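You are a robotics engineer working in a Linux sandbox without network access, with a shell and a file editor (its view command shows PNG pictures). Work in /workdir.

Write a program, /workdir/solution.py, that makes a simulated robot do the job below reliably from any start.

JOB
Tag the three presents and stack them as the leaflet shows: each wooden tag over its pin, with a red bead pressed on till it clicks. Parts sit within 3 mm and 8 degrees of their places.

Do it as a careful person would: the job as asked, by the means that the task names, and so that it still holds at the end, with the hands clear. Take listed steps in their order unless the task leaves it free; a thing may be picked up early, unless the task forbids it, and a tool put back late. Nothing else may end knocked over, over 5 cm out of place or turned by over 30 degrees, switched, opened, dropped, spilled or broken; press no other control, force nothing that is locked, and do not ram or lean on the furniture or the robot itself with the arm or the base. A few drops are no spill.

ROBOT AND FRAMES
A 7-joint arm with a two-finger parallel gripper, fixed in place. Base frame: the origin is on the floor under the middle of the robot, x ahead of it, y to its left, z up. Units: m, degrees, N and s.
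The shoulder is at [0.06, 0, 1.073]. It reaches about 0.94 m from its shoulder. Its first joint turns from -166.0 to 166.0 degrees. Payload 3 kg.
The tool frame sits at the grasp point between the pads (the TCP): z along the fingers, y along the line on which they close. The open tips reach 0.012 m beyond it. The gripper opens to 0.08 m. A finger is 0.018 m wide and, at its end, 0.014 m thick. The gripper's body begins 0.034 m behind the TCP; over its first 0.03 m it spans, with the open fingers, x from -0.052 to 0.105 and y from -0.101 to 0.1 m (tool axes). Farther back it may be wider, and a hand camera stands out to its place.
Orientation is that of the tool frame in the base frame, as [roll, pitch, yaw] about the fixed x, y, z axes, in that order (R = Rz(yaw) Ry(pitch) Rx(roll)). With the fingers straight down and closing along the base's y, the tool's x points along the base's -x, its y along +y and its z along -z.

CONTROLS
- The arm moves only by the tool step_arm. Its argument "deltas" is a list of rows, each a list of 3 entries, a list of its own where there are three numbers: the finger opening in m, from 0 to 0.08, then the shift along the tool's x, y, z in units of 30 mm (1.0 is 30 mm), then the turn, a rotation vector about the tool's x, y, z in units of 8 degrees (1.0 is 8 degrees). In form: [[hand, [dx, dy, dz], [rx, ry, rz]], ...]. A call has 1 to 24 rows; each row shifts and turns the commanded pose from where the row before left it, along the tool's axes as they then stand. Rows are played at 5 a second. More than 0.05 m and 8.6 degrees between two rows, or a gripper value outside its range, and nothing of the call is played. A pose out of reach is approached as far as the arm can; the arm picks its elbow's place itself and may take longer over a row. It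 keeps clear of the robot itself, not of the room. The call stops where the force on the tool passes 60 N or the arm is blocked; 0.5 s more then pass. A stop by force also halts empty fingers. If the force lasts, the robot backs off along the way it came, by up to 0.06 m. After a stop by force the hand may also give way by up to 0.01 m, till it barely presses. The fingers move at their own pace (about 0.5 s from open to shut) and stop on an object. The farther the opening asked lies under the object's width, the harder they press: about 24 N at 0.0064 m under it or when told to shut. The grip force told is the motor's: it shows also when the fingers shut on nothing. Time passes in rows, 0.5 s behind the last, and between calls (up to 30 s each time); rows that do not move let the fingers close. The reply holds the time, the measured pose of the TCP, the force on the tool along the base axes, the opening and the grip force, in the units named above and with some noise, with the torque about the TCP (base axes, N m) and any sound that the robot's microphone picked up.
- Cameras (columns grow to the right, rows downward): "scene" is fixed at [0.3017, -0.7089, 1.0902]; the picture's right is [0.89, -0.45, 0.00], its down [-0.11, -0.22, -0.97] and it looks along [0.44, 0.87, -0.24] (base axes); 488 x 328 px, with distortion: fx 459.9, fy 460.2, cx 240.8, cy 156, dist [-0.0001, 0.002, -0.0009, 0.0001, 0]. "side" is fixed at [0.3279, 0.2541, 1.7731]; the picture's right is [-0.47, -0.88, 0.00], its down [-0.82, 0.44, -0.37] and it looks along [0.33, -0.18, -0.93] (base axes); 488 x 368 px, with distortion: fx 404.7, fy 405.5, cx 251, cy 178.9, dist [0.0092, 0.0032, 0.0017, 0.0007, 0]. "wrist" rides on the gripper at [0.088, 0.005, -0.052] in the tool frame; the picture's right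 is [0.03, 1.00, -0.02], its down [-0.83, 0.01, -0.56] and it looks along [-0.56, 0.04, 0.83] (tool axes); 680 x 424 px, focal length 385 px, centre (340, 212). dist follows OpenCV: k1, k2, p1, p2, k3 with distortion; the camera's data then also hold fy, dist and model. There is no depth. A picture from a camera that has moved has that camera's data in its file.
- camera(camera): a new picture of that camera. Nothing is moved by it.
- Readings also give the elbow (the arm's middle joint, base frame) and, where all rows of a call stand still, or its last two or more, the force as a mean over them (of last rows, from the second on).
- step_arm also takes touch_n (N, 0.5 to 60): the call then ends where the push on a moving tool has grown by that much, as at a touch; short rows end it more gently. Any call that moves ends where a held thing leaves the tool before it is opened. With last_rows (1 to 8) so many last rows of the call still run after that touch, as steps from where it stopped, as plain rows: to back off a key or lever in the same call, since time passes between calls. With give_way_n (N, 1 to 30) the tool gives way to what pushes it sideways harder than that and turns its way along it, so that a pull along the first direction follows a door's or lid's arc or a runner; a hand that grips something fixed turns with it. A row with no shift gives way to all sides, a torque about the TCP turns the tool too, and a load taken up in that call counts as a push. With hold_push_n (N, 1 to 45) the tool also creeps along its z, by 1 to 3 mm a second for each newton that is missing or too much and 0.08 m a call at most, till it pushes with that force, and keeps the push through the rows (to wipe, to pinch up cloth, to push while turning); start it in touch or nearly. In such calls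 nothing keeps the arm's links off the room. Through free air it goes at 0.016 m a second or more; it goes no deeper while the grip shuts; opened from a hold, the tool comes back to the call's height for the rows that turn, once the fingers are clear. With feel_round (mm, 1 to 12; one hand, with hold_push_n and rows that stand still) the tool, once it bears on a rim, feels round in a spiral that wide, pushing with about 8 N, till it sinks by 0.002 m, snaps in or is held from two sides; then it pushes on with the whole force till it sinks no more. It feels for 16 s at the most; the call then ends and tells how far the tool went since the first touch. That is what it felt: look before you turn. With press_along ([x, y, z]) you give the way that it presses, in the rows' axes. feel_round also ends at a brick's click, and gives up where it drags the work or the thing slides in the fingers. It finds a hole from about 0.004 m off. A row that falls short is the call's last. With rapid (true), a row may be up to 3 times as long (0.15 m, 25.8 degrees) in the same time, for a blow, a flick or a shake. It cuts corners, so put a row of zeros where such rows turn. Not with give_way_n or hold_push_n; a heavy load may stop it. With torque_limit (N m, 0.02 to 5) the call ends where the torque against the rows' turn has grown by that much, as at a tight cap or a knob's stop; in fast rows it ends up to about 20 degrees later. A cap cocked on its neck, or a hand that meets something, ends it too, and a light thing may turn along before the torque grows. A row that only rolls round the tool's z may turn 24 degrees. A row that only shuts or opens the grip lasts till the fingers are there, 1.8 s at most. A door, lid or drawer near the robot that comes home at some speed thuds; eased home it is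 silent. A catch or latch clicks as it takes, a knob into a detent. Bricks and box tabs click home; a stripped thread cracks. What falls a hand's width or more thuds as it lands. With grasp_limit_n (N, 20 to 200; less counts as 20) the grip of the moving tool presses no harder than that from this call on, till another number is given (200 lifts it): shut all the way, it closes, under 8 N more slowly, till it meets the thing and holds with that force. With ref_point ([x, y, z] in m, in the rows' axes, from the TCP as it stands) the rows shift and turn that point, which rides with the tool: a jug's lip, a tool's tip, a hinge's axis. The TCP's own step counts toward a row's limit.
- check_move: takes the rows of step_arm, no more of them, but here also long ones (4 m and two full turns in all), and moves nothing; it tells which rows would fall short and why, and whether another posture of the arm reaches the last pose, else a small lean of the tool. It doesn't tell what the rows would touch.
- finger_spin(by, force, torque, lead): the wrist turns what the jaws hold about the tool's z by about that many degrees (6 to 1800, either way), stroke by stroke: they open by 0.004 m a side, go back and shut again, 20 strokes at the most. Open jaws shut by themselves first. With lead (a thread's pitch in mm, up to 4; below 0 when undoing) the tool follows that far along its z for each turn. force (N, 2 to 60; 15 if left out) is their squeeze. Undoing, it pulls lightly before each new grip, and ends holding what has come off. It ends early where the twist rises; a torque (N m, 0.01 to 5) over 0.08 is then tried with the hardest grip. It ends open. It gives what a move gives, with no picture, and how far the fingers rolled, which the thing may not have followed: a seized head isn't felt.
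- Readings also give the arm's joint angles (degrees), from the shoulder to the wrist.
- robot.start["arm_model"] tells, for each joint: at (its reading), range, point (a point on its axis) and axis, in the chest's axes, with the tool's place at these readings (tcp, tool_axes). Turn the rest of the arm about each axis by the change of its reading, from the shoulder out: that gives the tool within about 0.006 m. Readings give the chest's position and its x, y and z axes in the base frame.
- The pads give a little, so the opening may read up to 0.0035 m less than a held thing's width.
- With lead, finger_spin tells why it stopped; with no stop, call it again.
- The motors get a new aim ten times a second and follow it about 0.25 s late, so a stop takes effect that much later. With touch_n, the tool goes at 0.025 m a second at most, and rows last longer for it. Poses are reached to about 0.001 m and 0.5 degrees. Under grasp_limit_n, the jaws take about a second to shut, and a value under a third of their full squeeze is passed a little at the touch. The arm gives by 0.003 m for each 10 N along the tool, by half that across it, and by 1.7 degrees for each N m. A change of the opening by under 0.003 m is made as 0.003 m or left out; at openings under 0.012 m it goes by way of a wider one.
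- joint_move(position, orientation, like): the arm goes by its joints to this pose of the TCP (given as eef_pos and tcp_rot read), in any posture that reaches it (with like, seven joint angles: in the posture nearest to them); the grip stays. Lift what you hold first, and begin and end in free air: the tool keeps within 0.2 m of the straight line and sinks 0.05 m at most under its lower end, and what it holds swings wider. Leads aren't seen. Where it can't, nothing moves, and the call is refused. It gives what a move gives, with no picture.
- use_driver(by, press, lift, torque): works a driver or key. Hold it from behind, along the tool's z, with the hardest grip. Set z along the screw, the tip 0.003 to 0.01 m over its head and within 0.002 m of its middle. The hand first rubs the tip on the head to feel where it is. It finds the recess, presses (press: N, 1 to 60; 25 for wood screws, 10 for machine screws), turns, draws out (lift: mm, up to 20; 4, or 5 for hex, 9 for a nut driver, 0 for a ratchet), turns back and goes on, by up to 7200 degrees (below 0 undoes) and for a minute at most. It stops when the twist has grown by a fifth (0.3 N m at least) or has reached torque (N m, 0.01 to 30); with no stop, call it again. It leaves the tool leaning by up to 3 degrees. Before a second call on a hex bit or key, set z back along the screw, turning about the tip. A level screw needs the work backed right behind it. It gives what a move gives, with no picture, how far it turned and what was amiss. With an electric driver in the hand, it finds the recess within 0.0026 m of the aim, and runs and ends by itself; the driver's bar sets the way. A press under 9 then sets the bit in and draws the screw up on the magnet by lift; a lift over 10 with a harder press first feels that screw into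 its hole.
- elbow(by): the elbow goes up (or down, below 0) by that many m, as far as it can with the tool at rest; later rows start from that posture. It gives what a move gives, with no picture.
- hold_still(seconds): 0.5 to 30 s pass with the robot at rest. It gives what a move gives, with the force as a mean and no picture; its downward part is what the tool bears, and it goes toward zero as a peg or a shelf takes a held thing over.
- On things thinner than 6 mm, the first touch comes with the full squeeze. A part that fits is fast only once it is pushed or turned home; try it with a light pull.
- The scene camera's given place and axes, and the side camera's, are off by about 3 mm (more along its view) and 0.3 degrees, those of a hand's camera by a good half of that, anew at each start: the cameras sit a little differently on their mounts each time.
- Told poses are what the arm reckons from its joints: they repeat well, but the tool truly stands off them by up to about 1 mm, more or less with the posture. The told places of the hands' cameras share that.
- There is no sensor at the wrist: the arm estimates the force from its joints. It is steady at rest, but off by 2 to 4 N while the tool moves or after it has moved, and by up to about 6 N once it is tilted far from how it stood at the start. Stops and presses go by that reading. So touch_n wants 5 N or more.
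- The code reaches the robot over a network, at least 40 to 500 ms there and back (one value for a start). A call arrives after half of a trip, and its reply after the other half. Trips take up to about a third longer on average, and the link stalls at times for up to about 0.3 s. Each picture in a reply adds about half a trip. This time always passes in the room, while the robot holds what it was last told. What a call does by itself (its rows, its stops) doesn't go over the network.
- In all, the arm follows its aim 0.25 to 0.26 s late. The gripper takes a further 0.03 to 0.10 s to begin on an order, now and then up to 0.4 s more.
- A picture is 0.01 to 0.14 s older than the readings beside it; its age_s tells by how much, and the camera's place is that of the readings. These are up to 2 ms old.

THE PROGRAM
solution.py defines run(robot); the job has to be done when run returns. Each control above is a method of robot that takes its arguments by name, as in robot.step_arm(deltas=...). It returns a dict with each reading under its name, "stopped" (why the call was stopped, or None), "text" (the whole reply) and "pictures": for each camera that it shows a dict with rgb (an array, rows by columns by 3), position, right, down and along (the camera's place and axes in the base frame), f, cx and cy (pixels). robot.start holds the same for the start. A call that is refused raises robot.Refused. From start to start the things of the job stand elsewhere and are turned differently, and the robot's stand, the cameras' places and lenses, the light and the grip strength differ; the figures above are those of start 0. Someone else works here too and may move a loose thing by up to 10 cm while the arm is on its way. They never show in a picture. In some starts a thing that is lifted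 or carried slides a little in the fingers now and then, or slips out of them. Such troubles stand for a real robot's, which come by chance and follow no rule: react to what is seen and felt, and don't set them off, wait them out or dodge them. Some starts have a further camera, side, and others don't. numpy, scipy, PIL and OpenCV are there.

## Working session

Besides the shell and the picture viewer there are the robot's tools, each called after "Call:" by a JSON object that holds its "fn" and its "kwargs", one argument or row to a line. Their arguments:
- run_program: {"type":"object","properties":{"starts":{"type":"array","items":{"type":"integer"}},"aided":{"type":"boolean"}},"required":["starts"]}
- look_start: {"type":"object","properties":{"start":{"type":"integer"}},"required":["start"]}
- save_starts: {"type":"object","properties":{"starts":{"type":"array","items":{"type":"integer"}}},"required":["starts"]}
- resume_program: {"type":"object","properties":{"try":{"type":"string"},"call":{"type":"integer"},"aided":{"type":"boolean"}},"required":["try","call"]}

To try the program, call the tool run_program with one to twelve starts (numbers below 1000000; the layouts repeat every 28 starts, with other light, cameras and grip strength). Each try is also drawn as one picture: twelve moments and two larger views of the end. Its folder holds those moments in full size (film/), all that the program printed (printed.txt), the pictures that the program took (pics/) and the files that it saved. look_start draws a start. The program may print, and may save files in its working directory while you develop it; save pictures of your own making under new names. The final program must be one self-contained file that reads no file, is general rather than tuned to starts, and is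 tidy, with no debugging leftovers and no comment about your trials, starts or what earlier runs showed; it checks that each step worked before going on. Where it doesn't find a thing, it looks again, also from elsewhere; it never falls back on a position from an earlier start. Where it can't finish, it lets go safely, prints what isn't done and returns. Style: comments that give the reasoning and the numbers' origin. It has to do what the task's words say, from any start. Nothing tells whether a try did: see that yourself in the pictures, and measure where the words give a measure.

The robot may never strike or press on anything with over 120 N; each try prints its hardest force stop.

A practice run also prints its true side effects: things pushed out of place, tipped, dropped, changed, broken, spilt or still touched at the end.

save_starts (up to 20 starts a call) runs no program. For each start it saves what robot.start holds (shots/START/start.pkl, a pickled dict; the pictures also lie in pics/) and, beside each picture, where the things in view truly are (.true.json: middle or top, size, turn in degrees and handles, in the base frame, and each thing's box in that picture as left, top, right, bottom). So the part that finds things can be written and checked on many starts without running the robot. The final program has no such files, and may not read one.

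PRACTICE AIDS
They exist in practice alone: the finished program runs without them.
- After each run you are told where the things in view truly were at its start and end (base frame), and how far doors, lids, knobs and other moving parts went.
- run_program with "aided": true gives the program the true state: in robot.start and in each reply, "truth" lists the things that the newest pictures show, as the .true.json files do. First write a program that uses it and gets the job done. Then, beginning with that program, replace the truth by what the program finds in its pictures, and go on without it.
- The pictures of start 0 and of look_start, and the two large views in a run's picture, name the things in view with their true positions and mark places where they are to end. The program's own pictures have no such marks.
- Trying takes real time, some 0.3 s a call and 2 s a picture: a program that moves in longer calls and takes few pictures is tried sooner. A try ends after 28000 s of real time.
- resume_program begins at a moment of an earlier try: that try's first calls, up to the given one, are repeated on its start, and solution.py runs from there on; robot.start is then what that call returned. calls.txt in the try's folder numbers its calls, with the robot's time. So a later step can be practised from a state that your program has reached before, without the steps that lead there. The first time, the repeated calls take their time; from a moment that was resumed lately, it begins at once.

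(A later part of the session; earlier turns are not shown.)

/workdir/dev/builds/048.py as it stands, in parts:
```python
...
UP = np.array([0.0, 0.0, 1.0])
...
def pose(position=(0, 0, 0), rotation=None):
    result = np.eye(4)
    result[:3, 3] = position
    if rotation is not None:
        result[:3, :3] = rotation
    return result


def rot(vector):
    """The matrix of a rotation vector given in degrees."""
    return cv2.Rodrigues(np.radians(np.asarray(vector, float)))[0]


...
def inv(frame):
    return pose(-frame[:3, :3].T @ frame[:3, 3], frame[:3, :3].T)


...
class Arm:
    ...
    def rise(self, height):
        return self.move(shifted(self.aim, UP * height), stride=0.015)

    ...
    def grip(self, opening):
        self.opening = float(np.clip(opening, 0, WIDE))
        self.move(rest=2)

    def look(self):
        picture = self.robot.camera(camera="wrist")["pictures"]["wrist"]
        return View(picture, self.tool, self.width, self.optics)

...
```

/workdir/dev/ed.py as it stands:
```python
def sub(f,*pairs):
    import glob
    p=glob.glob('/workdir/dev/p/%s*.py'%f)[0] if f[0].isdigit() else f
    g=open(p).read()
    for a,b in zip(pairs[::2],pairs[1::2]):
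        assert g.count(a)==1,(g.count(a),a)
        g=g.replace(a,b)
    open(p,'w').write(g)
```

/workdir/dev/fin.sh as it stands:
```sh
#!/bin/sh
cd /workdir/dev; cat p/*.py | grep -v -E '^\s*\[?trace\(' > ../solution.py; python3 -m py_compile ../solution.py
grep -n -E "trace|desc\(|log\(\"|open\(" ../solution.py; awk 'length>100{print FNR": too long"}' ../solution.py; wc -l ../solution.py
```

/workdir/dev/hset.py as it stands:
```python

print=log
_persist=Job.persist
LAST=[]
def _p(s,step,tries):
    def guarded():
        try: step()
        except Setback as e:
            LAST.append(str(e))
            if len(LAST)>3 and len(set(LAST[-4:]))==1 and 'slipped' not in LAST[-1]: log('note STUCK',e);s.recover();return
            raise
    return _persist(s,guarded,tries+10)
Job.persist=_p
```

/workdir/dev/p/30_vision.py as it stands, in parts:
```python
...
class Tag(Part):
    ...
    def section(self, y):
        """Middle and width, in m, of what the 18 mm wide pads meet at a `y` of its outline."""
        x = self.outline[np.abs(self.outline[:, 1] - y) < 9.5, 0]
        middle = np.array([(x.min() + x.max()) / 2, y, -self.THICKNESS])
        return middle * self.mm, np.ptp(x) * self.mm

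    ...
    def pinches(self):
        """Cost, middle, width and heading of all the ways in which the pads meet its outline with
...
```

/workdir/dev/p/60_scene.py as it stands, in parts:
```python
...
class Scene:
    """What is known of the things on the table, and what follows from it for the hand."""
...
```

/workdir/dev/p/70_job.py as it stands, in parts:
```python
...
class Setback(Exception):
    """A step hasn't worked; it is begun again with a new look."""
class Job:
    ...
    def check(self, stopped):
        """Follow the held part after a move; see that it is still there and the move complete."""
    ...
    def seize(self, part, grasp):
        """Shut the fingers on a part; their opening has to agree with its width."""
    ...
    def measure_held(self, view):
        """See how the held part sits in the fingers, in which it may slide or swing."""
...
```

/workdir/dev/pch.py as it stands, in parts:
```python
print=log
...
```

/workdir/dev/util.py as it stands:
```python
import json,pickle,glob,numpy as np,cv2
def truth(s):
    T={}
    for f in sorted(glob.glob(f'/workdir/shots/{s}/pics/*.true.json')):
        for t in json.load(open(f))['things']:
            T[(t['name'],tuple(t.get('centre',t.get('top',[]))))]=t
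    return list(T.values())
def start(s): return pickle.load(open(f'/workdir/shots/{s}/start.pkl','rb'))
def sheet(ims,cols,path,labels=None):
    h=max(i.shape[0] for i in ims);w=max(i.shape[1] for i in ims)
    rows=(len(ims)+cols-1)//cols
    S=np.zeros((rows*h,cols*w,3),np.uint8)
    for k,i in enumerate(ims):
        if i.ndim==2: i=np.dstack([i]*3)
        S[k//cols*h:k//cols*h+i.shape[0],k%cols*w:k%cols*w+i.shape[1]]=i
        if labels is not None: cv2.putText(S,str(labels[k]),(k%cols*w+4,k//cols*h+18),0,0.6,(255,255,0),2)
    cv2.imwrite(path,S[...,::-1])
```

```bash
cd /workdir/dev; sed -n 340,670p p/70_job.py
```

```text
                if part.base is not scene.brown:
                    self.locate(part.base, azimuth(part.base.middle()))
            elif apart(planned, part.goal(turn) @ self.hold)[0] < 4 * MM:
                return part.goal(turn) @ self.hold
        raise Setback(f"the {part.name} couldn't be lined up")

    def set_present(self):
        arm = self.arm
        target = self.bring(HOVER)
        self.check(arm.settle(shifted(target, UP * 4 * MM), 0.4 * MM))
        arm.sink(arm.tool[2, 3] - target[2, 3] + 1.5 * MM, 2 * MM, 6)
        self.let_go()

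    def thread_tag(self):
        arm, tag = self.arm, self.held
        pin = Present.PIN_HEIGHT * tag.mm
        for _ in range(4):
            target = self.bring(pin + 6 * MM)
            self.check(arm.settle(shifted(target, UP * (pin + 2 * MM)), 0.3 * MM,
                                  inv(self.hold)[:3, 3]))
            room = self.scene.room_under(arm.tool, [arm.width + RELEASE], tag)
            arm.sink(min(room, arm.tool[2, 3] - target[2, 3]) - 0.7 * MM, 1.5 * MM, 6)
            # A tag that has met the pin's tip swings up in the fingers with hardly any force.
            self.measure_held(arm.look())
            aside, above, _ = tag.error()
            trace("threaded", np.array(tag.error()) * (1e3, 1e3, 1))
            if aside < 1.8 * MM and above < pin - 2.5 * MM:
                return self.let_go()
            self.check(arm.rise(pin + 6 * MM))
        raise Setback(f"the {tag.name} didn't go over its pin")

    def swivel(self, tag, grasp):
        """Push a tag round on its pin. A grip, or tips on the paper, would drag the present."""
        arm = self.arm
        self.reach_for(tag, grasp)
        arm.settle(shifted(arm.tool, UP * 1 * MM), 1 * MM, above=0.3 * MM)
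        arm.grip(grasp.width + 1 * MM)
        turn, hold = wrap(yaw_of(tag.goal()) - yaw_of(tag.frame)), inv(tag.frame) @ arm.tool
        frames = [tag.frame @ level_pose((0, 0, 0), angle)
                  for angle in np.linspace(0, turn, 3 + int(abs(turn) / 4))]
        arm.move(*[frame @ hold for frame in frames], touch_n=8)
        tag.frame = arm.tool @ inv(hold)
        self.let_go()

    def thread_bead(self):
        arm, bead, taken = self.arm, self.held, self.hold

        def check_hold():
            # One picture doesn't tell which way a ball has slid, so it has to be taken anew.
            if apart(inv(taken), inv(self.hold))[0] > 2.5 * MM:
                raise Setback("the bead has slid in the fingers")

        pin = (Present.PIN_HEIGHT - Tag.THICKNESS) * bead.mm
        target = self.bring(pin + 12 * MM)
        check_hold()
        # The bore catches the pin from about 1 mm off. Sliding round on the pin's tip would
        # drag the light present along, so further tries are made in hops.
        hops = [(0, 0)] + [(1.4, angle) for angle in (0, 180, 60, 240, 120, 300)]
        hops += [(2.7, angle) for angle in (0, 180, 30, 210, 150, 330, 90, 270)]
        for radius, angle in hops:
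            spot = target @ pose(rot(UP * angle) @ (radius * MM, 0, 0))
            self.check(arm.settle(shifted(spot, UP * (pin + 2.5 * MM)), 0.3 * MM,
                                  inv(self.hold)[:3, 3]))
            arm.sink(arm.tool[2, 3] - spot[2, 3] - 2 * MM, 1.2 * MM, 5)
            trace("bead down", radius, angle, (arm.tool - spot)[:3, 3] * 1e3)
            if arm.tool[2, 3] < spot[2, 3] + pin / 2:
                # The hand also gets down if the bead rolls off the pin's tip.
                self.measure_held(arm.look())
                check_hold()
                return self.let_go()
            arm.rise(spot[2, 3] + pin + 2.5 * MM - arm.aim[2, 3])
        bead.tumbled = bead.refused = True
        raise Setback("the bead didn't go over its pin")

    def press(self, bead):
        """Press a bead home with the shut fingertips; in a grip it would slide at 14 N."""
        arm = self.arm
        top = bead.goal()[:3, 3] + UP * (Bead.RADIUS + Bead.CLICK_WAY) * bead.mm
        poses = [hand_pose(top + UP * TIP, yaw_of(goal)) for goal in bead.goals()]
        target = min(poses, key=lambda tool: apart(tool, arm.tool)[1] / 200
                     + self.scene.effort(shifted(tool, -UP * 4 * MM), [0], bead))
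        self.travel(shifted(target, UP * 0.015), 0.0)
        arm.settle(shifted(target, UP * 3 * MM), 0.5 * MM)
        start, idle, clicks = arm.tool, arm.force, arm.clicks
        for _ in range(24):
            push = arm.force - idle
            too_deep = arm.tool[2, 3] < target[2, 3] - 7 * MM
            if arm.clicks > clicks or push[2] > PRESS_LIMIT or too_deep:
                break
            # The arm yields 1 mm to 1.8 N and bends outward by a sixth of that. Unless the aim
            # makes up for it, and for sideways push and drift, the present is dragged along.
            down = np.clip((PRESS_LIMIT - push[2]) / 3, 1, 3) * MM
            aside = 0.1 * MM * push + 0.7 * (start - arm.tool)[:3, 3]
            if push[2] > 2:
                aside -= outward(top) * down / 6
            if arm.move(shifted(arm.aim, aside * (1, 1, 0) - UP * down), stride=2 * MM, rest=2):
                break
        if arm.clicks > clicks:
            bead.clicked, bead.frame = True, bead.goal()
        arm.move(start, stride=4 * MM)
        arm.rise(HOVER)

    # ------------------------------------------------------------ the steps

    def make_workable(self, kind):
        """Draw the brown present by its pin to where parts of a kind can be taken and put on."""
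        scene, arm, brown = self.scene, self.arm, self.scene.brown
        grasps = brown.pin_grasps(1.5 + Tag.THICKNESS * scene.tags[0].placed,
                                  2 * Bead.RADIUS if scene.beads[0].placed else 3)
        for _ in range(6):
            wanted = scene.room_wanted([part for part in self.undone() if part.KIND == kind])
            if scene.awkwardness(brown.frame, wanted) < 0:
                return
            pull = scene.best_pull(wanted)
            trace("pull", pull * 1e3, scene.awkwardness(brown.frame, wanted), len(wanted))
            grasp = scene.best_grasp(brown, grasps, [shifted(brown.frame, pull)])
            leeway = norm(scene.within_leeway(pull))
            if grasp is None or leeway < 8 * MM:
                return
            # The hand takes most of the weight, lest the board come along.
            self.seize(brown, grasp)
            start = arm.tool
            arm.rise(4 * MM)
            stages = np.ceil(norm(pull) / leeway - 0.01)
            arm.move(shifted(arm.aim, pull / stages), stride=5 * MM, touch_n=15)
            arm.rise(-4 * MM)
            scene.update(brown, shifted(brown.frame, (arm.tool - start)[:3, 3] * (1, 1, 0)))
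            arm.grip(grasp.opening)
            arm.rise(HOVER)
            self.locate(brown, azimuth(brown.middle()))
            self.take_stock()

    def relay(self, part):
        """Get a part out into the open, and as far upright as the hand can."""
        grasp = self.scene.best_grasp(part, part.relay_grasps())
        trace("relay", part.name, desc(part, grasp), "tilt", tilt_of(part.frame))
        if grasp:
            self.take(part, grasp)
            return self.put_aside()
        plan = isinstance(part, Tag) and self.scene.best_slide(part)
        if plan:
            return self.slide(part, *plan)
        # It may have fallen between the small presents; then one of them has to make way.
        for present in sorted(self.scene.presents[1:], key=lambda each: each is part.base):
            if not isinstance(part, Present) and 0 < present.body().beside(part.middle()) < 0.06:
                return self.relay(present)
        raise Setback(f"the {part.name} can't be gripped where it lies")

    def slide(self, tag, touch, way):
        """Draw a tag along under the shut fingertips, which grip it better than the ground does."""
        arm = self.arm
        trace("note slide", way * 1e3, lean_of(touch))
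        self.travel(shifted(touch, UP * 0.015), 0.0)
        arm.sink(0.03, force=5)
        start = arm.tool
        arm.move(shifted(start, way), stride=4 * MM, hold_push_n=5)
        tag.frame = shifted(tag.frame, (arm.tool - start)[:3, 3])
        arm.aim = arm.tool
        arm.rise(HOVER)
        self.take_stock()

    def examine(self, bead):
        """Look for a bead's bore from low down, all round; if it doesn't show, the bead stands.

        On the shaded underside the bore is hard to tell from grain. So a faint spot counts only
        if the bead has just refused its pin.
        """
        scene, centre = self.scene, bead.frame[:3, 3]
        spots = [(np.eye(3), 0.95 if bead.refused else 0.6)]
        for twist in TWIST_MIDDLE + np.arange(-150, 151, 50):
            tools = [hand_pose(centre, azimuth(centre) + twist) @ pose(rotation=rot((0, pitch, 0)))
                     @ pose(-UP * back * MM) for back, pitch in
                     ((15, -25), (25, -22), (35, -20), (50, -20), (15, -5), (70, -15), (110, -15))]
            tools = [tool for tool in tools
                     if spare_reach(tool) > 0 and scene.room_under(tool, [WIDE], bead) > 4 * MM]
            if tools and spots[-1][1] > 0.45:
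                self.travel(tools[0], WIDE)
                view = self.arm.look()
                if scene.measure(bead, view):
                    spots.append(darkest_spot(view, bead, scene.blocks([bead])))
        bead.frame = pose(centre, min(spots, key=lambda spot: spot[1])[0])
        bead.tumbled, bead.refused = tilt_of(bead.frame) > 0, False

    def transfer(self, part):
        """Take a part to its goal; by way of the board if no one grasp serves both ends."""
        scene = self.scene
        for _ in range(6):
            grasp = scene.best_grasp(part, part.grasps(), part.goals())
            heading = azimuth(part.middle()) + (twist_of(part.frame @ grasp.pose) if grasp else 0)
            self.locate(part, heading)
            if part.in_place(0.8):
                return
            if part.tumbled:
                self.examine(part)
            if isinstance(part, Tag) and (part.bead.placed or all(part.error()[:2] < 2.5 * MM)):
                straddle = scene.best_grasp(part, part.straddles(), [part.goal()])
                trace("note swivel", part.name, desc(part, straddle))
                if straddle:
                    return self.swivel(part, straddle)
                if part.bead.placed:
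                    raise Setback(f"the {part.name} can't be turned under its bead")
            grasp = scene.best_grasp(part, part.grasps(), part.goals())
            trace("grasp", part.name, desc(part, grasp))
            if grasp is None or part.tumbled:
                self.relay(part)
            else:
                self.take(part, grasp)
                return {"present": self.set_present, "tag": self.thread_tag,
                        "bead": self.thread_bead}[part.KIND]()
        raise Setback(f"the {part.name} can't be gripped so that it goes in place")

    def verify(self, part):
        """Look at a part that the hand has just left on its base."""
        tool = self.arm.tool
        view = self.look_at(part.middle(), 0.18, azimuth(tool[:3, 3]) + twist_of(tool))
        part.placed = False
        part.placed = (self.scene.confirm(part.base, view) and self.scene.measure(part, view)
                       and part.in_place())
        trace("VERIFY", part.name, part.placed, np.array(part.error()) * (1e3, 1e3, 1))
        part.tumbled = isinstance(part, Bead) and not part.placed
        if not part.placed:
            raise Setback(f"the {part.name} doesn't sit right on the {part.base.name}")

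    def install(self, part):
        """Put a part in its place, see that it is there, and press it home if it is a bead."""
        self.make_workable(part.KIND)
        if not part.placed:
            clicks = self.arm.clicks
            self.transfer(part)
            if isinstance(part, Bead):
                part.clicked |= self.arm.clicks > clicks
            self.verify(part)
        if isinstance(part, Bead) and not part.clicked:
            self.press(part)
            if not part.clicked:
                self.verify(part)
                raise Setback(f"the bead on the {part.base.name} didn't click")

    def inspect(self):
        """Measure the whole stack anew, from further sides for what the first doesn't show."""
        scene = self.scene
        if self.fallen:
            self.find(self.fallen)
            self.fallen = None
        if self.upset:
            self.take_stock()
            self.upset = False
        unseen = [part for part in scene.load_of(scene.brown) if not part.clicked]
        middle = scene.brown.at(UP * 25)
        headings = sorted(yaw_of(scene.brown.frame) + np.array([-90, 90]),
                          key=lambda heading: abs(wrap(heading - azimuth(middle) - TWIST_MIDDLE)))
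        for heading in (headings[0], yaw_of(scene.brown.frame), headings[1]):
            if unseen:
                view = self.look_at(middle, 0.25, heading)
                unseen = [part for part in unseen if not scene.measure(part, view)
                          or (part.base and not part.in_place())]
        [trace("INSPECT", part.name, part in unseen, np.array(part.error()) * (1e3, 1e3, 1)) for part in scene.parts[1:6] if part.placed and (part in unseen or not self.undone())]
        if scene.brown in unseen:
            self.find(scene.brown)
            raise Setback("the stack has been moved")
        for part in unseen:
            part.placed = False

    def recover(self):
        """After a setback: get clear, with an empty hand."""
        self.upset = True
        self.arm.rise(0.02)
        try:
            self.check(None)
            if self.held:
                self.put_aside()
        except Setback:
            self.abandon()

    def abandon(self):
        """Leave whatever is between the fingers on what lies below."""
        if self.held:
            self.arm.sink(0.4, force=6)
            self.scene.update(self.held, self.arm.tool @ inv(self.hold))
            self.held = None
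        self.let_go()

    def persist(self, step, tries):
        """Begin a step again after each setback, up to `tries` times in all."""
        for left in reversed(range(tries)):
            try:
                return step()
            except Setback as setback:
                trace("SETBACK", setback)
                self.recover()
                if not left:
                    raise
                print(f"Trying again: {setback}.")

    def undone(self):
        return [part for part in self.scene.parts[1:]
                if not part.placed or (isinstance(part, Bead) and not part.clicked)]

    def assemble(self):
        """Take the leaflet's steps in turn, with a look at the stack before and after each."""
        self.inspect()
        for _ in range(7):
            undone = self.undone()
            for part in undone:
                if part.KIND == undone[0].KIND and part is self.undone()[0]:
                    self.install(part)
            if undone:
                self.inspect()

    def work(self):
        self.persist(self.survey, tries=3)
        self.persist(self.assemble, tries=14)       # each of the eight parts may slip or be moved


def run(robot):
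    job = Job(robot)
    try:
        job.work()
    except Exception as reason:     # whatever it is, the hand must end empty and clear
        print(f"Giving up: {reason}.")
        job.abandon()
    job.arm.rise(0.05)
    for part in job.undone():
        print(f"Not done: the {part.name} on the {part.base.name}.")
    if not job.undone():
        print("Done: the presents are stacked and tagged, and all three beads have clicked.")
```

```bash
cd /workdir/dev; cat p/60_scene.py
```

```text
# ---------------------------------------------------------------- the scene

class Scene:
    """What is known of the things on the table, and what follows from it for the hand."""

    def __init__(self):
        self.presents, self.tags, self.beads = make_kit()
        self.parts = self.presents + self.tags + self.beads     # in the leaflet's order
        self.brown = self.presents[0]
        self.board = Board()
        self.home = None            # where the board lay at first
        self.margin = 5 * MM        # what the hand's body keeps from things beside it

    def load_of(self, part):
        """The part and all that sits on it."""
        riders = [rider for rider in self.parts if rider.base is part and rider.placed]
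        return [part] + [each for rider in riders for each in self.load_of(rider)]

    def update(self, part, frame):
        for rider in self.load_of(part)[1:]:
            rider.frame = frame @ inv(part.frame) @ rider.frame
        part.frame = frame

    def blocks(self, but=()):
        return [block for part in self.parts if part.frame is not None and part not in but
                for block in part.blocks()]

    def obstacles(self, but=()):
        if self.board.frame is None:
            return self.blocks(but)
        table = Block(self.board.frame, (-2, -2, -0.1), (2, 2, self.board.low[2] * self.board.mm))
        return [table, self.board.body(), *self.board.fittings(), *self.blocks(but)]

    def levels_near(self, part, point, reach):
        """The heights of the tops that show from above round `point`."""
        ticks = np.linspace(-reach, reach, 13)
        grid = point + np.array(list(itertools.product(ticks, ticks, [0])))
        tops = [np.where(block.beside(grid) < 0, block.top, 0)
                for block in self.obstacles(self.load_of(part))]
        return np.unique(np.max(tops, 0))

    # ------------------------------------------------------------ seeing

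    def best_fit(self, part, view, guesses, credit=lambda frame: 1):
        fits = []
        for guess in guesses:
            # What sits on the part hides the same edges wherever the part is.
            known = part.frame
            self.update(part, guess)
            blocks = self.blocks([part])
            self.update(part, known)
            # A pose that may tilt from the first can go astray; one that may not can get stuck.
            stiff = np.multiply(part.SLACK, (1, 1, 1, 0.001, 0.001, 1))
            untilted = fit_part([view], part, guess, stiff, (8, 6, 4, 3), blocks).frame
            fit = max((fit_part([view], part, start, part.SLACK, reaches, blocks) for start, reaches
                       in ((untilted, (3, 3, 2, 2)), (guess, (12, 8, 8, 5, 5, 3, 3, 2)))),
                      key=lambda fit: fit.evidence)
            colours = pattern_colours(view, part, fit.frame, blocks)
            # Edges alone are believed only where the part was expected.
            own = guess is known or (colours and part.colours_fit(*colours))
            trace(part.name, "fit", fit.score, fit.count, fit.frame, own, colours and np.int32(colours).tolist()) if (fit.score < .85 or not own or fit.count < 20 if guess is known else fit.score > .7) else 0
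            enough = fit.count >= (part.MIN_COUNT if guess is known else 36)
            if own and enough and fit.score >= part.MIN_SCORE and credit(fit.frame):
                fits.append(fit)
        return max(fits, key=lambda fit: (credit(fit.frame), fit.evidence), default=None)

    def credit(self, frame):
        """How likely a find is to be real. The leaflet stands aslant, 8 cm behind the board."""
        if self.board.frame is not None and self.board.body().beside(frame[:3, 3]) < 0.04:
            return 2
        return int(tilt_of(frame) < 15)

    def search(self, part, view, centre, reach, levels, other_rests=()):
        """The best fit of a part that lies on one of the levels, upright or in the ways given."""
        guesses = []
        for level, rest in itertools.product(levels, [(0, 0, 0), *other_rests]):
            guesses += search_part([view], part, level_pose((*centre[:2], level), azimuth(centre)),
                                   (reach, reach), self.blocks(self.load_of(part)), rest)
        return self.best_fit(part, view, guesses, self.credit)

    def measure(self, part, view, held=False):
        """Update a part that is within 2 cm of where it should be; tells whether it is."""
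        fit = self.best_fit(part, view, [part.frame])
        if fit is None or fit.score < part.SURE_SCORE:
            fit = self.best_fit(part, view, [part.frame, *poses_near(view, part, part.frame)])
        if fit is not None:
            self.update(part, (self.in_hand if held else self.at_rest)(part, view, fit))
            if isinstance(part, Nutcracker) and fit.score > 0.9 and not held:
                part.check_face(view, self.blocks([part]))
            trace(part.name, "is", fit.score, fit.count, part.frame)
        return fit is not None

    def confirm(self, part, view):
        """Measure a part; if it is mostly hidden, see that nothing speaks for its having moved."""
        return self.measure(part, view) or 0 <= sum(
            fit_part([view], each, each.frame, (1, 1, 1, 0.001, 0.001, 0.1), (5, 3, 2),
                     self.blocks([each])).evidence for each in self.load_of(part))

    @staticmethod
    def in_hand(part, view, fit):
        """A bead's outline tells its direction; its distance is better known from the grasp."""
        ray = unit(fit.frame[:3, 3] - view.camera[:3, 3]) * isinstance(part, Bead)
        return shifted(fit.frame, ray * ((part.frame - fit.frame)[:3, 3] @ ray))

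    def at_rest(self, part, view, fit):
        """Sharpen a fit by what is known of things at rest, as far as the picture bears it out.

        One picture tells little about a part's height or the last degrees of its tilt, and a
        small piece of a part tells little about its turn.
        """
        blocks = self.blocks([part])
        frame, slack = levelled(fit.frame), np.minimum(part.SLACK, (5, 5, 2, 0.001, 0.001, 5))
        level = fit_part([view], part, frame, slack, (5, 3, 2), blocks)
        unmoved = fit_part([view], part, part.frame, np.minimum(slack, (1, 1, 0.2, 1, 1, 0.05)),
                           (4, 3, 2), blocks)
        if isinstance(part, Bead):
            frame = fit.frame
        elif (apart(part.frame, levelled(part.frame))[1] < 0.01
              and unmoved.evidence > fit.evidence - 6 - 0.15 * fit.count):
            frame, slack = levelled(unmoved.frame), np.minimum(slack, (1, 1, 0.001, 1, 1, 0.001))
        elif (apart(frame, fit.frame)[1] > 2.5
              and level.evidence < fit.evidence - 6 - 0.05 * fit.count):
            return fit.frame
        gap = self.gap_under(part, frame)
        if isinstance(part, Bead) or abs(gap) < 6.5 * MM:
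            ray = (frame - view.camera)[:3, 3]
            frame, slack[2] = shifted(frame, -ray * gap / ray[2]), 0.001
        return fit_part([view], part, frame, slack, (3, 2, 2), blocks).frame

    def gap_under(self, part, frame):
        """How far a part at `frame` would float over what it has to rest on."""
        *aside, above = (frame - part.goal())[:3, 3] if part.base else (1, 1, 1)
        if isinstance(part, Bead):
            if norm(aside) < 5 * MM:
                return above - (not part.clicked) * Bead.CLICK_WAY * part.mm
            foot = frame[2, 3] - (Bead.FOOT if tilt_of(frame) < 45 else Bead.RADIUS) * part.mm
            return min(foot - self.levels_near(part, frame[:3, 3], 2 * MM), key=abs)
        if norm(aside) < 6 * MM and abs(above) < 3.5 * MM:
            return above
        body = Block(frame, part.low * part.mm, part.high * part.mm)
        middle = body.frame[:3, 3]
        return middle[2] - body.extent[2] - self.levels_near(part, middle, 8 * MM).max()

    # ------------------------------------------------------------ planning

    def trespass(self, tool):
        """How far the hand reaches out of the work area, where unknown things may stand."""
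        if self.board.frame is None:
            return 0.0
        ends = [(0, -100, -40), (0, 100, -40), (110, 0, -50)] + [(0, 0, -270)] * int(lies_low(tool))
        points = apply(tool, np.array(ends) * MM)
        outside = [block.beside(points) - 0.06 for block in self.blocks()]
        return max(0.0, np.min([self.board.body().beside(points) - 0.04, *outside], 0).max())

    def room_under(self, tool, openings, part):
        """How far the hand could sink while its fingers are round `part`, at all these openings."""
        fingers = np.vstack([finger_points(opening) for opening in openings])
        others = self.obstacles(self.load_of(part))
        wrist = wrist_of(tool)[None] - UP * 0.07        # the arm is about 12 cm thick there
        return min(clearance(apply(tool, fingers), others, 1.5 * MM),
                   clearance(apply(tool, HAND_POINTS), others, self.margin) - 1 * MM,
                   clearance(wrist, others, 0.06))

    def effort(self, tool, openings, part, may_stay_up=0.0):
        """The cost of a pose for taking or leaving a part; infinite if it can't be had."""
        twist = abs(twist_of(tool) - TWIST_MIDDLE)
        # Beyond the wrist's range the elbow has to swing, which costs reach.
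        spare = spare_reach(tool) - (12 if twist > 155 else 6) * MM
        if spare < 0 or not can_lean(tool):
            return np.inf
        lacking = max(0.0, -self.room_under(tool, openings, part))
        if lacking > may_stay_up:
            return np.inf
        return (twist / 400 + max(0, twist - 140) / 20 + max(0, 1 - spare / 0.015)
                + self.trespass(tool) / 0.02 + (lacking / (4.5 * MM)) ** 3)

    def leaving_effort(self, part, goal, held, width):
        # A tag that is threaded on its pin may slide down the rest of the way.
        may_stay_up = (8 if isinstance(part, Tag) else 1) * MM
        return self.effort(goal @ held, [width + RELEASE], part, may_stay_up) + tilt_of(goal) / 3

    def best_grasp(self, part, grasps, goals=None, limit=np.inf):
        """The cheapest grasp with which the part can be taken, and left at one of the goals."""
        best, least = None, limit
        own = [Block(inv(part.frame) @ block.frame, -block.half, block.half)
               for each in self.load_of(part) for block in each.blocks()
               if isinstance(part, Present)]
        for grasp in sorted(grasps, key=lambda grasp: grasp.cost):
            if grasp.cost >= least:
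                break
            tool = part.frame @ grasp.pose
            if spare_reach(tool) < 0 or clearance(apply(grasp.pose, HAND_POINTS), own, 5 * MM) < MM:
                continue
            cost = grasp.cost + 2 * sum(np.allclose(grasp.held, miss) for miss in part.misses)
            cost += self.effort(tool, (grasp.opening, grasp.width), part,
                                1.5 * MM if grasp.kind == "flat" else 0)
            if goals and cost < least:
                cost += min(self.leaving_effort(part, goal, grasp.held, grasp.width)
                            for goal in goals)
            if cost < least:
                best, least = grasp._replace(cost=cost), cost
        return best

    @contextlib.contextmanager
    def at_turn_of(self, part):
        """For planning ahead, with room to spare: all that comes before `part` is in its place."""
        frames, margin = [each.frame for each in self.parts], self.margin
        for each in self.parts[1:self.parts.index(part)]:
            each.frame = each.goal()
        self.margin = 2 * margin
        yield
        self.margin = margin
        for each, frame in zip(self.parts, frames):
            each.frame = frame

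    def hemmed_in(self, part, frame, limit):
        """Whether a part that lies at `frame` costs more than `limit` once its turn has come."""
        with self.at_turn_of(part):
            self.update(part, frame)
            return self.best_grasp(part, part.grasps(), part.goals(), limit) is None

    def free_place(self, part, held, width, gap):
        """The nearest pose on the board, `gap` from all else, to leave a part and take it again."""
        board, others = self.board.body(), self.blocks(self.load_of(part)) + self.board.fittings()
        outline = Block(np.eye(4), part.low * part.mm, part.high * part.mm).surface(0.015)
        places = []
        for x, y, turn in itertools.product(range(-330, 331, 30), range(-120, 121, 20),
                                            range(-175, 176, 25)):
            place = level_pose(self.board.at((x, y, -part.low[2])), yaw_of(part.frame) + turn)
            points = apply(place, outline)
            if (0.4 < radius_of(place[:3, 3]) < 0.76 and can_lean(place @ held)
                    and board.beside(points).max() < -5 * MM):
                gaps = np.min([block.beside(points) for block in others], 0)
                # It is best where the hand, which reaches out by 13 cm, can turn freely round it.
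                cost = (norm((place - part.frame)[:3, 3]) + abs(turn) * MM
                        + 1.3 * max(0, 0.13 - gaps.mean()) + max(0, radius_of(place[:3, 3]) - 0.66))
                if gaps.min() > gap:
                    places.append((cost + 10 * self.trespass(place @ held), place))
        places = [place for _, place in sorted(places, key=lambda entry: entry[0])]
        for limit, place in itertools.product((4.5, 7, np.inf), places[:100] + places[100::12]):
            if (self.leaving_effort(part, place, held, width) < limit
                    and (limit == np.inf or not self.hemmed_in(part, place, limit))):
                return place
        return None

    def within_leeway(self, way):
        """How much of a way something may be drawn: the board may come along, but has to stay
        within 5 cm of where it lay."""
        off = (self.board.frame - self.home)[:3, 3]
        return way * max(share for share in np.linspace(0, 1, 21)
                         if norm(off + share * way) <= max(0.04, norm(off)))

    def best_slide(self, tag):
        """Where to press on a tag, and the shortest free way to where it can be gripped."""
        outline, middle, frame = tag.at(tag.points[::4]), tag.middle(), tag.frame
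        walls = [block for block in self.obstacles([tag]) if block.top > middle[2] + 2 * MM]
        grasps, touches = tag.relay_grasps(), tag.touches()
        limit = min((grasp.cost for grasp in grasps), default=0) + 3

        def passable(way):
            return all((wall.beside(outline + way) + 2 * MM
                        > np.minimum(wall.beside(outline), 0)).all() for wall in walls)

        def free(way):
            levels = self.levels_near(tag, middle + way, 0.015)
            levels = levels[levels < middle[2] + MM]
            if not len(levels) or levels.min() < max(middle[2] - 0.03, self.board.frame[2, 3] - MM):
                return False
            with self.at_turn_of(tag):
                tag.frame = shifted(levelled(frame), way)
                tag.frame[2, 3] += levels.max() + 1.5 * MM - tag.middle()[2]
                return self.best_grasp(tag, grasps, limit=limit)

        for distance, direction in itertools.product((25, 40, 60, 90, 120), range(0, 360, 15)):
            way = rot(UP * direction) @ (distance * MM, 0, 0)
            # The tag may lag behind the fingers, so it has to be free before the end as well.
            if all(passable(way * k / 4) for k in range(1, 5)) and free(way) and free(0.7 * way):
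                touch = self.best_grasp(tag, touches, [shifted(frame, way)])
                if touch and norm(self.within_leeway(way)) > 15 * MM:
                    return frame @ touch.pose, self.within_leeway(way)
        return None

    def can_be_fetched(self, part):
        """Whether it is a tag that is off its block and can be got out into the open."""
        return (isinstance(part, Tag) and part.middle()[2] < self.board.frame[2, 3] + 7 * MM
                and (self.best_grasp(part, part.relay_grasps()) or self.best_slide(part)))

    def room_wanted(self, parts):
        """Where the hand has to be to take those of the parts that the stack is in the way of."""
        points, stack = [np.zeros((0, 3))], self.brown.frame
        for part in parts:
            if self.brown.body().beside(part.middle()) > 0:
                hampered = self.best_grasp(part, part.grasps())
                self.update(self.brown, shifted(stack, -UP))
                free = self.best_grasp(part, part.grasps())
                self.update(self.brown, stack)
                if (free and (hampered is None or hampered.cost > free.cost + 4)
                        and not self.can_be_fetched(part)):
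                    hand = np.vstack([HAND_POINTS, finger_points(free.opening)])
                    points.append(apply(part.frame @ free.pose, hand))
        return np.vstack(points)

    def awkwardness(self, frame, wanted):
        """By how much the brown present, if at `frame`, is out of the place for work (else < 0).

        Tags and beads go on with an upright hand, which reaches 0.79 m; pressing on a pin that
        overhangs the board would tip the stack; and the `wanted` points have to be free.
        """
        pins = np.array([present.seat + present.pin for present in self.presents])
        handles = pins + [(0, tag.handles[0], 0) for tag in self.tags]
        spots = apply(frame, np.vstack([pins, handles]) * self.brown.mm)
        wanted = apply(self.brown.frame @ inv(frame), wanted)
        gaps = [block.beside(wanted[wanted[:, 2] < block.top + 2 * MM]).min(initial=np.inf)
                for part in self.load_of(self.brown) for block in part.blocks()]
        return max(radius_of(spots).max() - 0.79, self.board.body().beside(spots[:3]).max() + 0.01,
                   6 * MM - min(gaps))

    def best_pull(self, wanted):
        """The shortest free way to draw the brown present by its pin into a place for work."""
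        brown, board = self.brown, self.board.body()
        others = self.blocks(self.load_of(brown)) + self.board.fittings()
        outline = apply(inv(brown.frame), brown.body().surface(0.015))
        # Other things stand from about 5 cm beyond the board's edge.
        overhang = max(0.03, board.beside(apply(brown.frame, outline)).max())
        pulls = []
        for direction in range(0, 360, 15):
            step, frame, overlap = rot(UP * direction) @ (5 * MM, 0, 0), brown.frame, 0.0
            for count in range(1, 37):
                # A dragged box turns like one whose friction acts at its corners.
                pin = apply(frame, brown.pin * brown.mm)
                lever = pin - frame[:3, 3]
                turn = np.cross(lever, step) / (norm(brown.high * brown.mm) ** 2 + lever @ lever)
                frame = pose(pin + step, rot(np.degrees(turn))) @ pose(-pin) @ frame
                points = apply(frame, outline)
                overlap += sum(max(0, 5 * MM - block.beside(points).min()) for block in others)
                overlap += max(0, board.beside(points).max() - overhang)
                left = max(0.0, self.awkwardness(frame, wanted) + 0.012)
                pulls.append((count * 5 * MM + 3 * overlap + 10 * left, count * step))
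        return min(pulls, key=lambda entry: entry[0])[1]
```

```bash
cd /workdir/dev; cat pch.py pq.py; python3 pq.py 048 | head -120; cat mc4.py
```

```text
print=log
def _work(s):
    s.persist(s.survey,tries=3);S=s.scene;rng=np.random.default_rng(int(S.brown.mm*1e9))
    for p in S.presents[1:]: s.persist(lambda:(s.inspect(),s.install(p)),tries=4)
    for tag in S.tags:
        def first():
            s.inspect();s.make_workable('tag');s.locate(tag,azimuth(tag.middle()));g=S.best_grasp(tag,tag.grasps())
            if g: s.take(tag,g);s.put_aside()
        s.persist(first,tries=3);H=tag.handles
        for k,P in enumerate(Tag.pinches(tag)):
            if P[3]==90 and any(abs(P[1][1]/tag.mm-y)<4 for y in H): continue
            tag.handles=();tag.pinches=lambda:[P];G=tag.relay_grasps();tag.handles=H;del tag.pinches
            if rng.uniform()<.4: G=[g for g in G if norm(lean_of(g.held))>12]
            try:
                s.locate(tag,azimuth(tag.middle()));g=S.best_grasp(tag,G)
                if g is None: log('note PINCH',tag.name[:4],k,P[3],int(P[2]/tag.mm),'none');continue
                head=f'note PINCH {tag.name[:4]} {k} {P[3]} {int(P[2]/tag.mm)} L{norm(lean_of(g.held)):.0f}'
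                s.take(tag,g);d=apart(g.held,s.hold);s.put_aside();log(head,'ok %.0f/%.0f'%(d[0]*1e3,d[1]))
            except Setback as e: log(head,'FAIL',e);s.recover();s.fallen=None
        s.persist(lambda:(s.inspect(),s.install(tag)),tries=4)
Job.work=_work
import glob,sys,collections
R=collections.defaultdict(list)
for f in sorted(glob.glob(f'/workdir/runs/{sys.argv[1]}_*/log.txt')):
    F=''
    for n,l in enumerate(open(f)):
        if 'passed its limit' in l: F='!F'
        if l.startswith('note PINCH'):
            w=l.split();R[(w[2],int(w[3]),w[4],w[5])].append(' '.join(w[6:9] if 'FAIL' not in l else w[6:8]+[f[-11:-8]+':'+str(n+1)]+w[9:12]+w[-2:])+F);F=''
        if l.startswith(('Giving','Trace')): print(f,n,l)
for k in sorted(R): print(*k,':',' | '.join(R[k]))
cand 0 0 75 : L15 ok 1/0 | none | none | none
cand 1 65 38 : L15 FAIL 228:872 candy cane tag the fingers | L15 ok 1/1 | none | L15 ok 1/1
cand 2 165 64 : L15 ok 1/0 | L15 ok 1/0 | L0 ok 2/4 | L0 ok 1/1
cand 3 75 28 : L15 ok 0/1 | L0 ok 1/0 | none | L0 ok 1/1
cand 4 105 34 : L0 ok 1/1 | L15 ok 1/1 | L0 ok 1/0 | L0 ok 1/1
cand 5 95 29 : L15 ok 1/2 | L0 ok 1/1 | none | L15 ok 1/1
cand 6 145 59 : L15 FAIL 228:991 candy cane tag the fingers | L0 ok 1/0 | L0 ok 1/0 | L0 ok 1/0
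cand 7 100 8 : L0 ok 1/0 | L0 ok 1/2 | none | L0 ok 1/1
cand 8 85 36 : L0 ok 2/16 | L15 FAIL 234:1235 candy cane tag the fingers | none | L0 ok 1/1
cand 9 35 45 : none | L15 FAIL 234:1259 candy cane tag the fingers | L0 ok 1/3 | L15 FAIL 238:1216 candy cane tag the fingers
cand 10 75 24 : L15 FAIL 228:1067 candy cane tag the fingers | L0 ok 1/0 | none | L0 ok 1/1
nutc 0 5 89 : none | none | none | none
nutc 1 85 18 : L15 ok 1/1 | L0 ok 1/1 | none | L15 ok 1/0
nutc 3 90 15 : L0 ok 1/0 | L0 ok 0/0 | L15 ok 0/1 | L0 ok 0/0
nutc 4 175 89 : none | none | none | none
nutc 7 90 27 : L15 ok 1/0 | L0 ok 1/0 | L0 ok 0/0 | L15 ok 1/0
nutc 8 125 36 : L0 FAIL 228:649 nutcracker tag slipped the fingers | L0 ok 1/0 | L0 ok 0/0 | L15 ok 1/0
nutc 9 55 37 : L15 FAIL 228:678 nutcracker tag slipped the fingers | L15 FAIL 234:782 nutcracker tag slipped the fingers | none | L15 FAIL 238:766 nutcracker tag slipped the fingers
nutc 10 25 60 : L0 ok 1/0 | L15 FAIL 234:814 nutcracker tag slipped the fingers | L15 FAIL 236:661 nutcracker tag slipped the fingers | L0 ok 1/1
rein 0 50 15 : L15 ok 1/6 | L0 ok 1/1 | L15 ok 1/1 | L15 ok 0/4
rein 1 55 52 : L15 ok 1/1 | L15 ok 1/0 | none | L15 ok 1/0
rein 2 65 29 : L0 ok 1/1 | L0 ok 1/1 | L0 ok 0/0 | L0 ok 1/0
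rein 4 155 83 : none | none | none | none
rein 5 85 56 : none | L15 ok 1/1 | none | L0 ok 1/1
rein 6 15 83 : none | none | none | none
rein 7 30 17 : L0 FAIL 228:374 reindeer tag slipped the fingers | L0 ok 2/0 | L15 FAIL 236:274 reindeer tag slipped the fingers | L15 FAIL 238:313 reindeer tag slipped the fingers
rein 8 130 57 : none | L0 ok 1/0 | L0 ok 0/0 | L0 ok 1/0
rein 9 45 28 : none | L0 ok 1/0 | none | L0 ok 1/1
rein 10 105 53 : none | L15 FAIL 234:403 reindeer tag slipped the fingers | L15 FAIL 236:329 reindeer tag slipped the fingers | L0 ok 0/0
rein 11 140 17 : none | L15 FAIL 234:429 reindeer tag slipped the fingers | L0 FAIL 236:350 reindeer tag slipped the fingers | L15 FAIL 238:420 reindeer tag slipped the fingers
rein 12 80 27 : none | L0 ok 1/2 | L0 ok 1/3 | L0 ok 1/3
rein 13 125 16 : none
rein 13 150 83 : none
rein 13 95 29 : L15 ok 1/0 | L15 ok 2/9
rein 14 125 16 : L0 ok 0/0
rein 14 150 83 : none | none
rein 14 25 82 : none
rein 15 125 16 : L0 ok 1/0 | L15 FAIL 238:516 reindeer tag slipped the fingers
rein 15 25 82 : none
rein 16 25 82 : none | none
from vis import *
import sys
from scipy.optimize import linprog
QUIET[0]=1
SC=pickle.load(open('scenes.pkl','rb'));rng=np.random.default_rng(int(sys.argv[1]))
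def land(S,p,c,yaw,down):
    R=rot(UP*yaw)@rot((0,180*down,0));com=p.points.mean(0);q=((p.points-com)*p.mm)@R.T;q[:,2]=0
    h=np.max([np.where(b.beside(q+c)<0,b.top,0) for b in S.obstacles([p])],0)
    r=linprog([0,0,1],A_ub=-np.c_[q[:,:2],np.ones(len(q))],b_ub=-h,bounds=[(-.5,.5),(-.5,.5),(None,None)])
    a,b,z=r.x
    if z>S.board.frame[2,3]+.0085 or max(abs(a),abs(b))>.49: return None
    R=rot(turn_between(UP,np.array([-a,-b,1])))@R
    return pose((*c[:2],z),R)@pose(-(com-UP*p.THICKNESS*(not down))*p.mm)
C=collections.Counter();T0=time.time();bad=[]
_pin=Tag.pinches
while time.time()-T0<float(sys.argv[2]):
    k=rng.integers(len(SC));s=SC[k];idx=rng.integers(3,6)
    S=Scene();S.board.frame=S.home=s['board'];S.board.mm=s['mm']
    for part,(f,pl) in zip(S.parts,s['state']): part.frame=f;part.mm=s['mm']
    for q in S.parts[1:3]: q.frame=q.goal();q.placed=True
    if 'pulled' not in s:
        w=S.room_wanted(S.tags);s['pulled']=S.brown.frame if S.awkwardness(S.brown.frame,w)<0 else shifted(S.brown.frame,S.best_pull(w))
    S.update(S.brown,s['pulled'])
    for q in S.parts[3:idx]: q.frame=q.goal();q.placed=True
    p=S.parts[idx];c=p.middle()+(p.goal()[:3,3]-p.middle())*rng.uniform(0,1)**2*.7+rng.normal(0,.015,3)
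    down=rng.uniform()<.15;f=land(S,p,c,yaw_of(p.frame)+rng.normal(0,50),down)
    if f is None: continue
    p.frame=f;key=('down' if down else 'up',('tilt' if 3<tilt_of(f)<177 else 'flat'))
    if S.best_grasp(p,p.grasps(),p.goals()): r='direct'
    else:
        Tag.pinches=lambda s:[]
        g=S.best_grasp(p,p.relay_grasps());Tag.pinches=_pin
        r='relay' if g else 'pinch' if S.best_grasp(p,p.relay_grasps()) else 'slide' if S.best_slide(p) else 'none'
    C[key+(r,)]+=1
    if r in('slide','none'): bad.append((k,idx,f,s['pulled'],r));print(r,p.name[:4],key,'r %.0f'%(radius_of(p.middle())*1e3),'brown %.0f'%(S.brown.body().beside(p.middle())*1e3),'t %.0f'%tilt_of(f),end=' | ')
print();print(sorted(C.items()));pickle.dump(bad,open(f'/tmp/bad{sys.argv[1]}.pkl','wb'))
```

```bash
cd /workdir/dev; cat > z.py <<'E'
from vis import *
S=Scene()
for t in S.tags:
    print(t.name,t.handles)
    for k,P in enumerate(t.pinches()): print('  ',k,P[3],int(P[2]/t.mm),'%.2f'%((P[0]-3)*2),np.round(P[1][:2]/t.mm))
E
python3 z.py
```

```text
reindeer tag (-41, -36, -46)
   0 50 15 0.00 [21. 13.]
   1 55 52 0.00 [-5.  8.]
   2 65 29 0.00 [ -3. -43.]
   3 90 29 0.00 [ -3. -41.]
   4 155 83 0.00 [ 10. -15.]
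   5 85 56 0.07 [ 1. 18.]
   6 15 83 0.09 [ -6. -13.]
   7 30 17 0.99 [24. 16.]
   8 130 57 1.25 [7. 3.]
   9 45 28 1.71 [ -6. -45.]
   10 105 53 1.80 [ 2. 16.]
   11 140 17 1.82 [-21.  19.]
   12 80 27 2.42 [ -1. -21.]
   13 150 83 5.14 [  5. -12.]
   14 125 16 9.31 [-16.  14.]
   15 25 82 37.83 [-12. -17.]
nutcracker tag (-40, -32, -48, -13)
   0 5 89 0.00 [  4. -40.]
   1 85 18 0.00 [ -0. -82.]
   2 90 28 0.00 [ -0. -30.]
   3 90 15 0.00 [-0. -6.]
   4 175 89 0.04 [ -3. -40.]
   5 90 27 0.20 [ -0. -45.]
   6 90 15 0.62 [ -0. -14.]
   7 90 27 1.01 [ -0. -53.]
   8 125 36 2.19 [ -0. -40.]
   9 55 37 2.32 [ -0. -41.]
   10 25 60 5.98 [ -4. -56.]
candy cane tag (-15, -12)
   0 0 75 0.00 [  1. -33.]
   1 65 38 0.00 [ -1. -40.]
   2 165 64 0.00 [ -8. -26.]
   3 75 28 0.01 [  4. -17.]
   4 105 34 0.12 [  0. -52.]
   5 95 29 0.70 [  4. -14.]
   6 145 59 0.76 [ -0. -32.]
   7 100 8 0.97 [  2. -69.]
   8 85 36 1.95 [ -1. -44.]
   9 35 45 2.00 [ -6. -50.]
   10 75 24 15.26 [ -6. -62.]
```

```bash
cd /workdir/dev; cat > z.py <<'E'
from ed import sub
sub('30','''        """Cost, middle, width and heading of all the ways in which the pads meet its outline with
        their middles, and so right across from each other."""''','''        """All the ways in which the pads meet its outline with their middles, and so right across
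        from each other: by how many mm that is missed, and middle, width and heading."""''',
'''                    found.append((3 + (width - np.ptp(line)) / 2,
                                  rot(UP * heading) @ point * self.mm, width * self.mm, heading))''','''                    found.append((width - np.ptp(line), rot(UP * heading) @ point * self.mm,
                                  width * self.mm, heading))''',
'''        handles = [(rank / 3, *self.section(y), 90) for rank, y in enumerate(self.handles)]
        for cost, point, width, heading in handles + self.pinches():
''','''        holds = [(rank / 3, *self.section(y), 90, (10, 15)) for rank, y in enumerate(self.handles)]
        # Leaning tips touch with one corner only, so they slide off edges that aren't opposed.
        holds += [(3 + skew / 2, *where, (10, 15) if skew < 0.5 else ())
                  for skew, *where in self.pinches()]
        for cost, point, width, heading, pitches in holds:
''','''(0, 180), (10, 15), 3 + cost,''','''(0, 180), pitches, 3 + cost,''')
sub('70','''        self.seize(part, grasp)
        off = (inv(part.frame @ grasp.pose) @ self.arm.tool)[:3, 3] * (1, 0, 1)
        self.held, self.hold, self.held_width = part, grasp.held @ pose(off), self.arm.width
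        part.placed = False
        try:
            self.check(self.arm.rise(0.02))
            self.measure_held(self.arm.look())
        except Setback:
            part.misses.append(grasp.held)
            raise
''','''        self.seize(part, grasp)
        off = (inv(part.frame @ grasp.pose) @ self.arm.tool)[:3, 3] * (1, 0, 1)
        self.held, self.hold, self.held_width = part, grasp.held @ pose(off), self.arm.width
        part.placed = False
        try:
            self.check(self.arm.rise(0.02))
            self.measure_held(self.arm.look())
        except Setback:
            part.misses.append(grasp.held)
            raise
''','''            arm.grip(grasp.opening)
            raise Setback(f"the fingers missed the {part.name}")''','''            arm.grip(grasp.opening)
            part.misses.append(grasp.held)
            raise Setback(f"the fingers missed the {part.name}")''')
E
python3 z.py; cat drop.py; cat mkd.sh; (python3 mc4.py 1 100 | tail -3) & (python3 mc4.py 2 100 | tail -3); wait
```

```text
# practice harness: let go of parts in mid-carry
DROPPED=set();_getattr=Spy.__getattr__;_bring=Job.bring;CARRY=[None]
RNG=None
def _b(s,gap):
    global RNG
    RNG=RNG or np.random.default_rng(int(s.scene.brown.mm*1e9)+SEED)
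    i=s.scene.parts.index(s.held)
    if i in WHICH and i not in DROPPED: CARRY[0]=i
    try: return _bring(s,gap)
    finally: CARRY[0]=None
Job.bring=_b
def _g(s,name):
    f=_getattr(s,name)
    def call(**k):
        if name=='step_arm' and CARRY[0] is not None and len(k['deltas'])>=4 and 'touch_n' not in k:
            DROPPED.add(CARRY[0]);CARRY[0]=None;d=k['deltas'];r=int(RNG.uniform(*SHARE)*len(d));w=min(.08,JOB[0].arm.width+.012)
            rows=d[:r]+[[w,*x[1:]] for x in d[r:r+2]]
            log('note DROP',JOB[0].held.name,r,len(d));o=dict(f(deltas=rows));o['stopped']='the held thing left the tool'
            o2=f(deltas=[[w,[0,0,-.7],[0,0,0]]]);o.update({a:b for a,b in o2.items() if a!='stopped'});return o
        return f(**k)
    return call
Spy.__getattr__=_g
#!/bin/sh
cd /workdir/dev; cat p/*.py dbg.py drop.py hset.py > ../solution.py; echo "$1" >> ../solution.py; python3 -m py_compile ../solution.py
none nutc ('up', 'tilt') r 672 brown 46 t 21 | slide rein ('down', 'tilt') r 796 brown 244 t 164 | slide nutc ('up', 'tilt') r 685 brown 152 t 22 | slide nutc ('up', 'flat') r 708 brown 101 t 0 | 
[(('down', 'flat', 'pinch'), 1), (('down', 'flat', 'relay'), 1), (('down', 'tilt', 'pinch'), 1), (('down', 'tilt', 'relay'), 1), (('down', 'tilt', 'slide'), 1), (('up', 'flat', 'direct'), 5), (('up', 'flat', 'pinch'), 7), (('up', 'flat', 'slide'), 1), (('up', 'tilt', 'direct'), 5), (('up', 'tilt', 'none'), 1), (('up', 'tilt', 'pinch'), 2), (('up', 'tilt', 'slide'), 1)]
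slide nutc ('up', 'flat') r 746 brown 48 t 0 | 
[(('down', 'flat', 'pinch'), 1), (('down', 'tilt', 'pinch'), 1), (('down', 'tilt', 'relay'), 1), (('up', 'flat', 'direct'), 6), (('up', 'flat', 'pinch'), 5), (('up', 'flat', 'slide'), 1), (('up', 'tilt', 'direct'), 8), (('up', 'tilt', 'pinch'), 2), (('up', 'tilt', 'relay'), 1)]
```

```bash
cd /workdir/dev; ./fin.sh; python3 lint.py; ./mkd.sh "WHICH=(3,4,5);SHARE=(0,.6);SEED=5"; cp ../solution.py builds/049.py; ls ../runs | tail -3
```

```text
2111 ../solution.py
unused local likeness {'profile'}
never read []
048_start234
048_start236
048_start238
```

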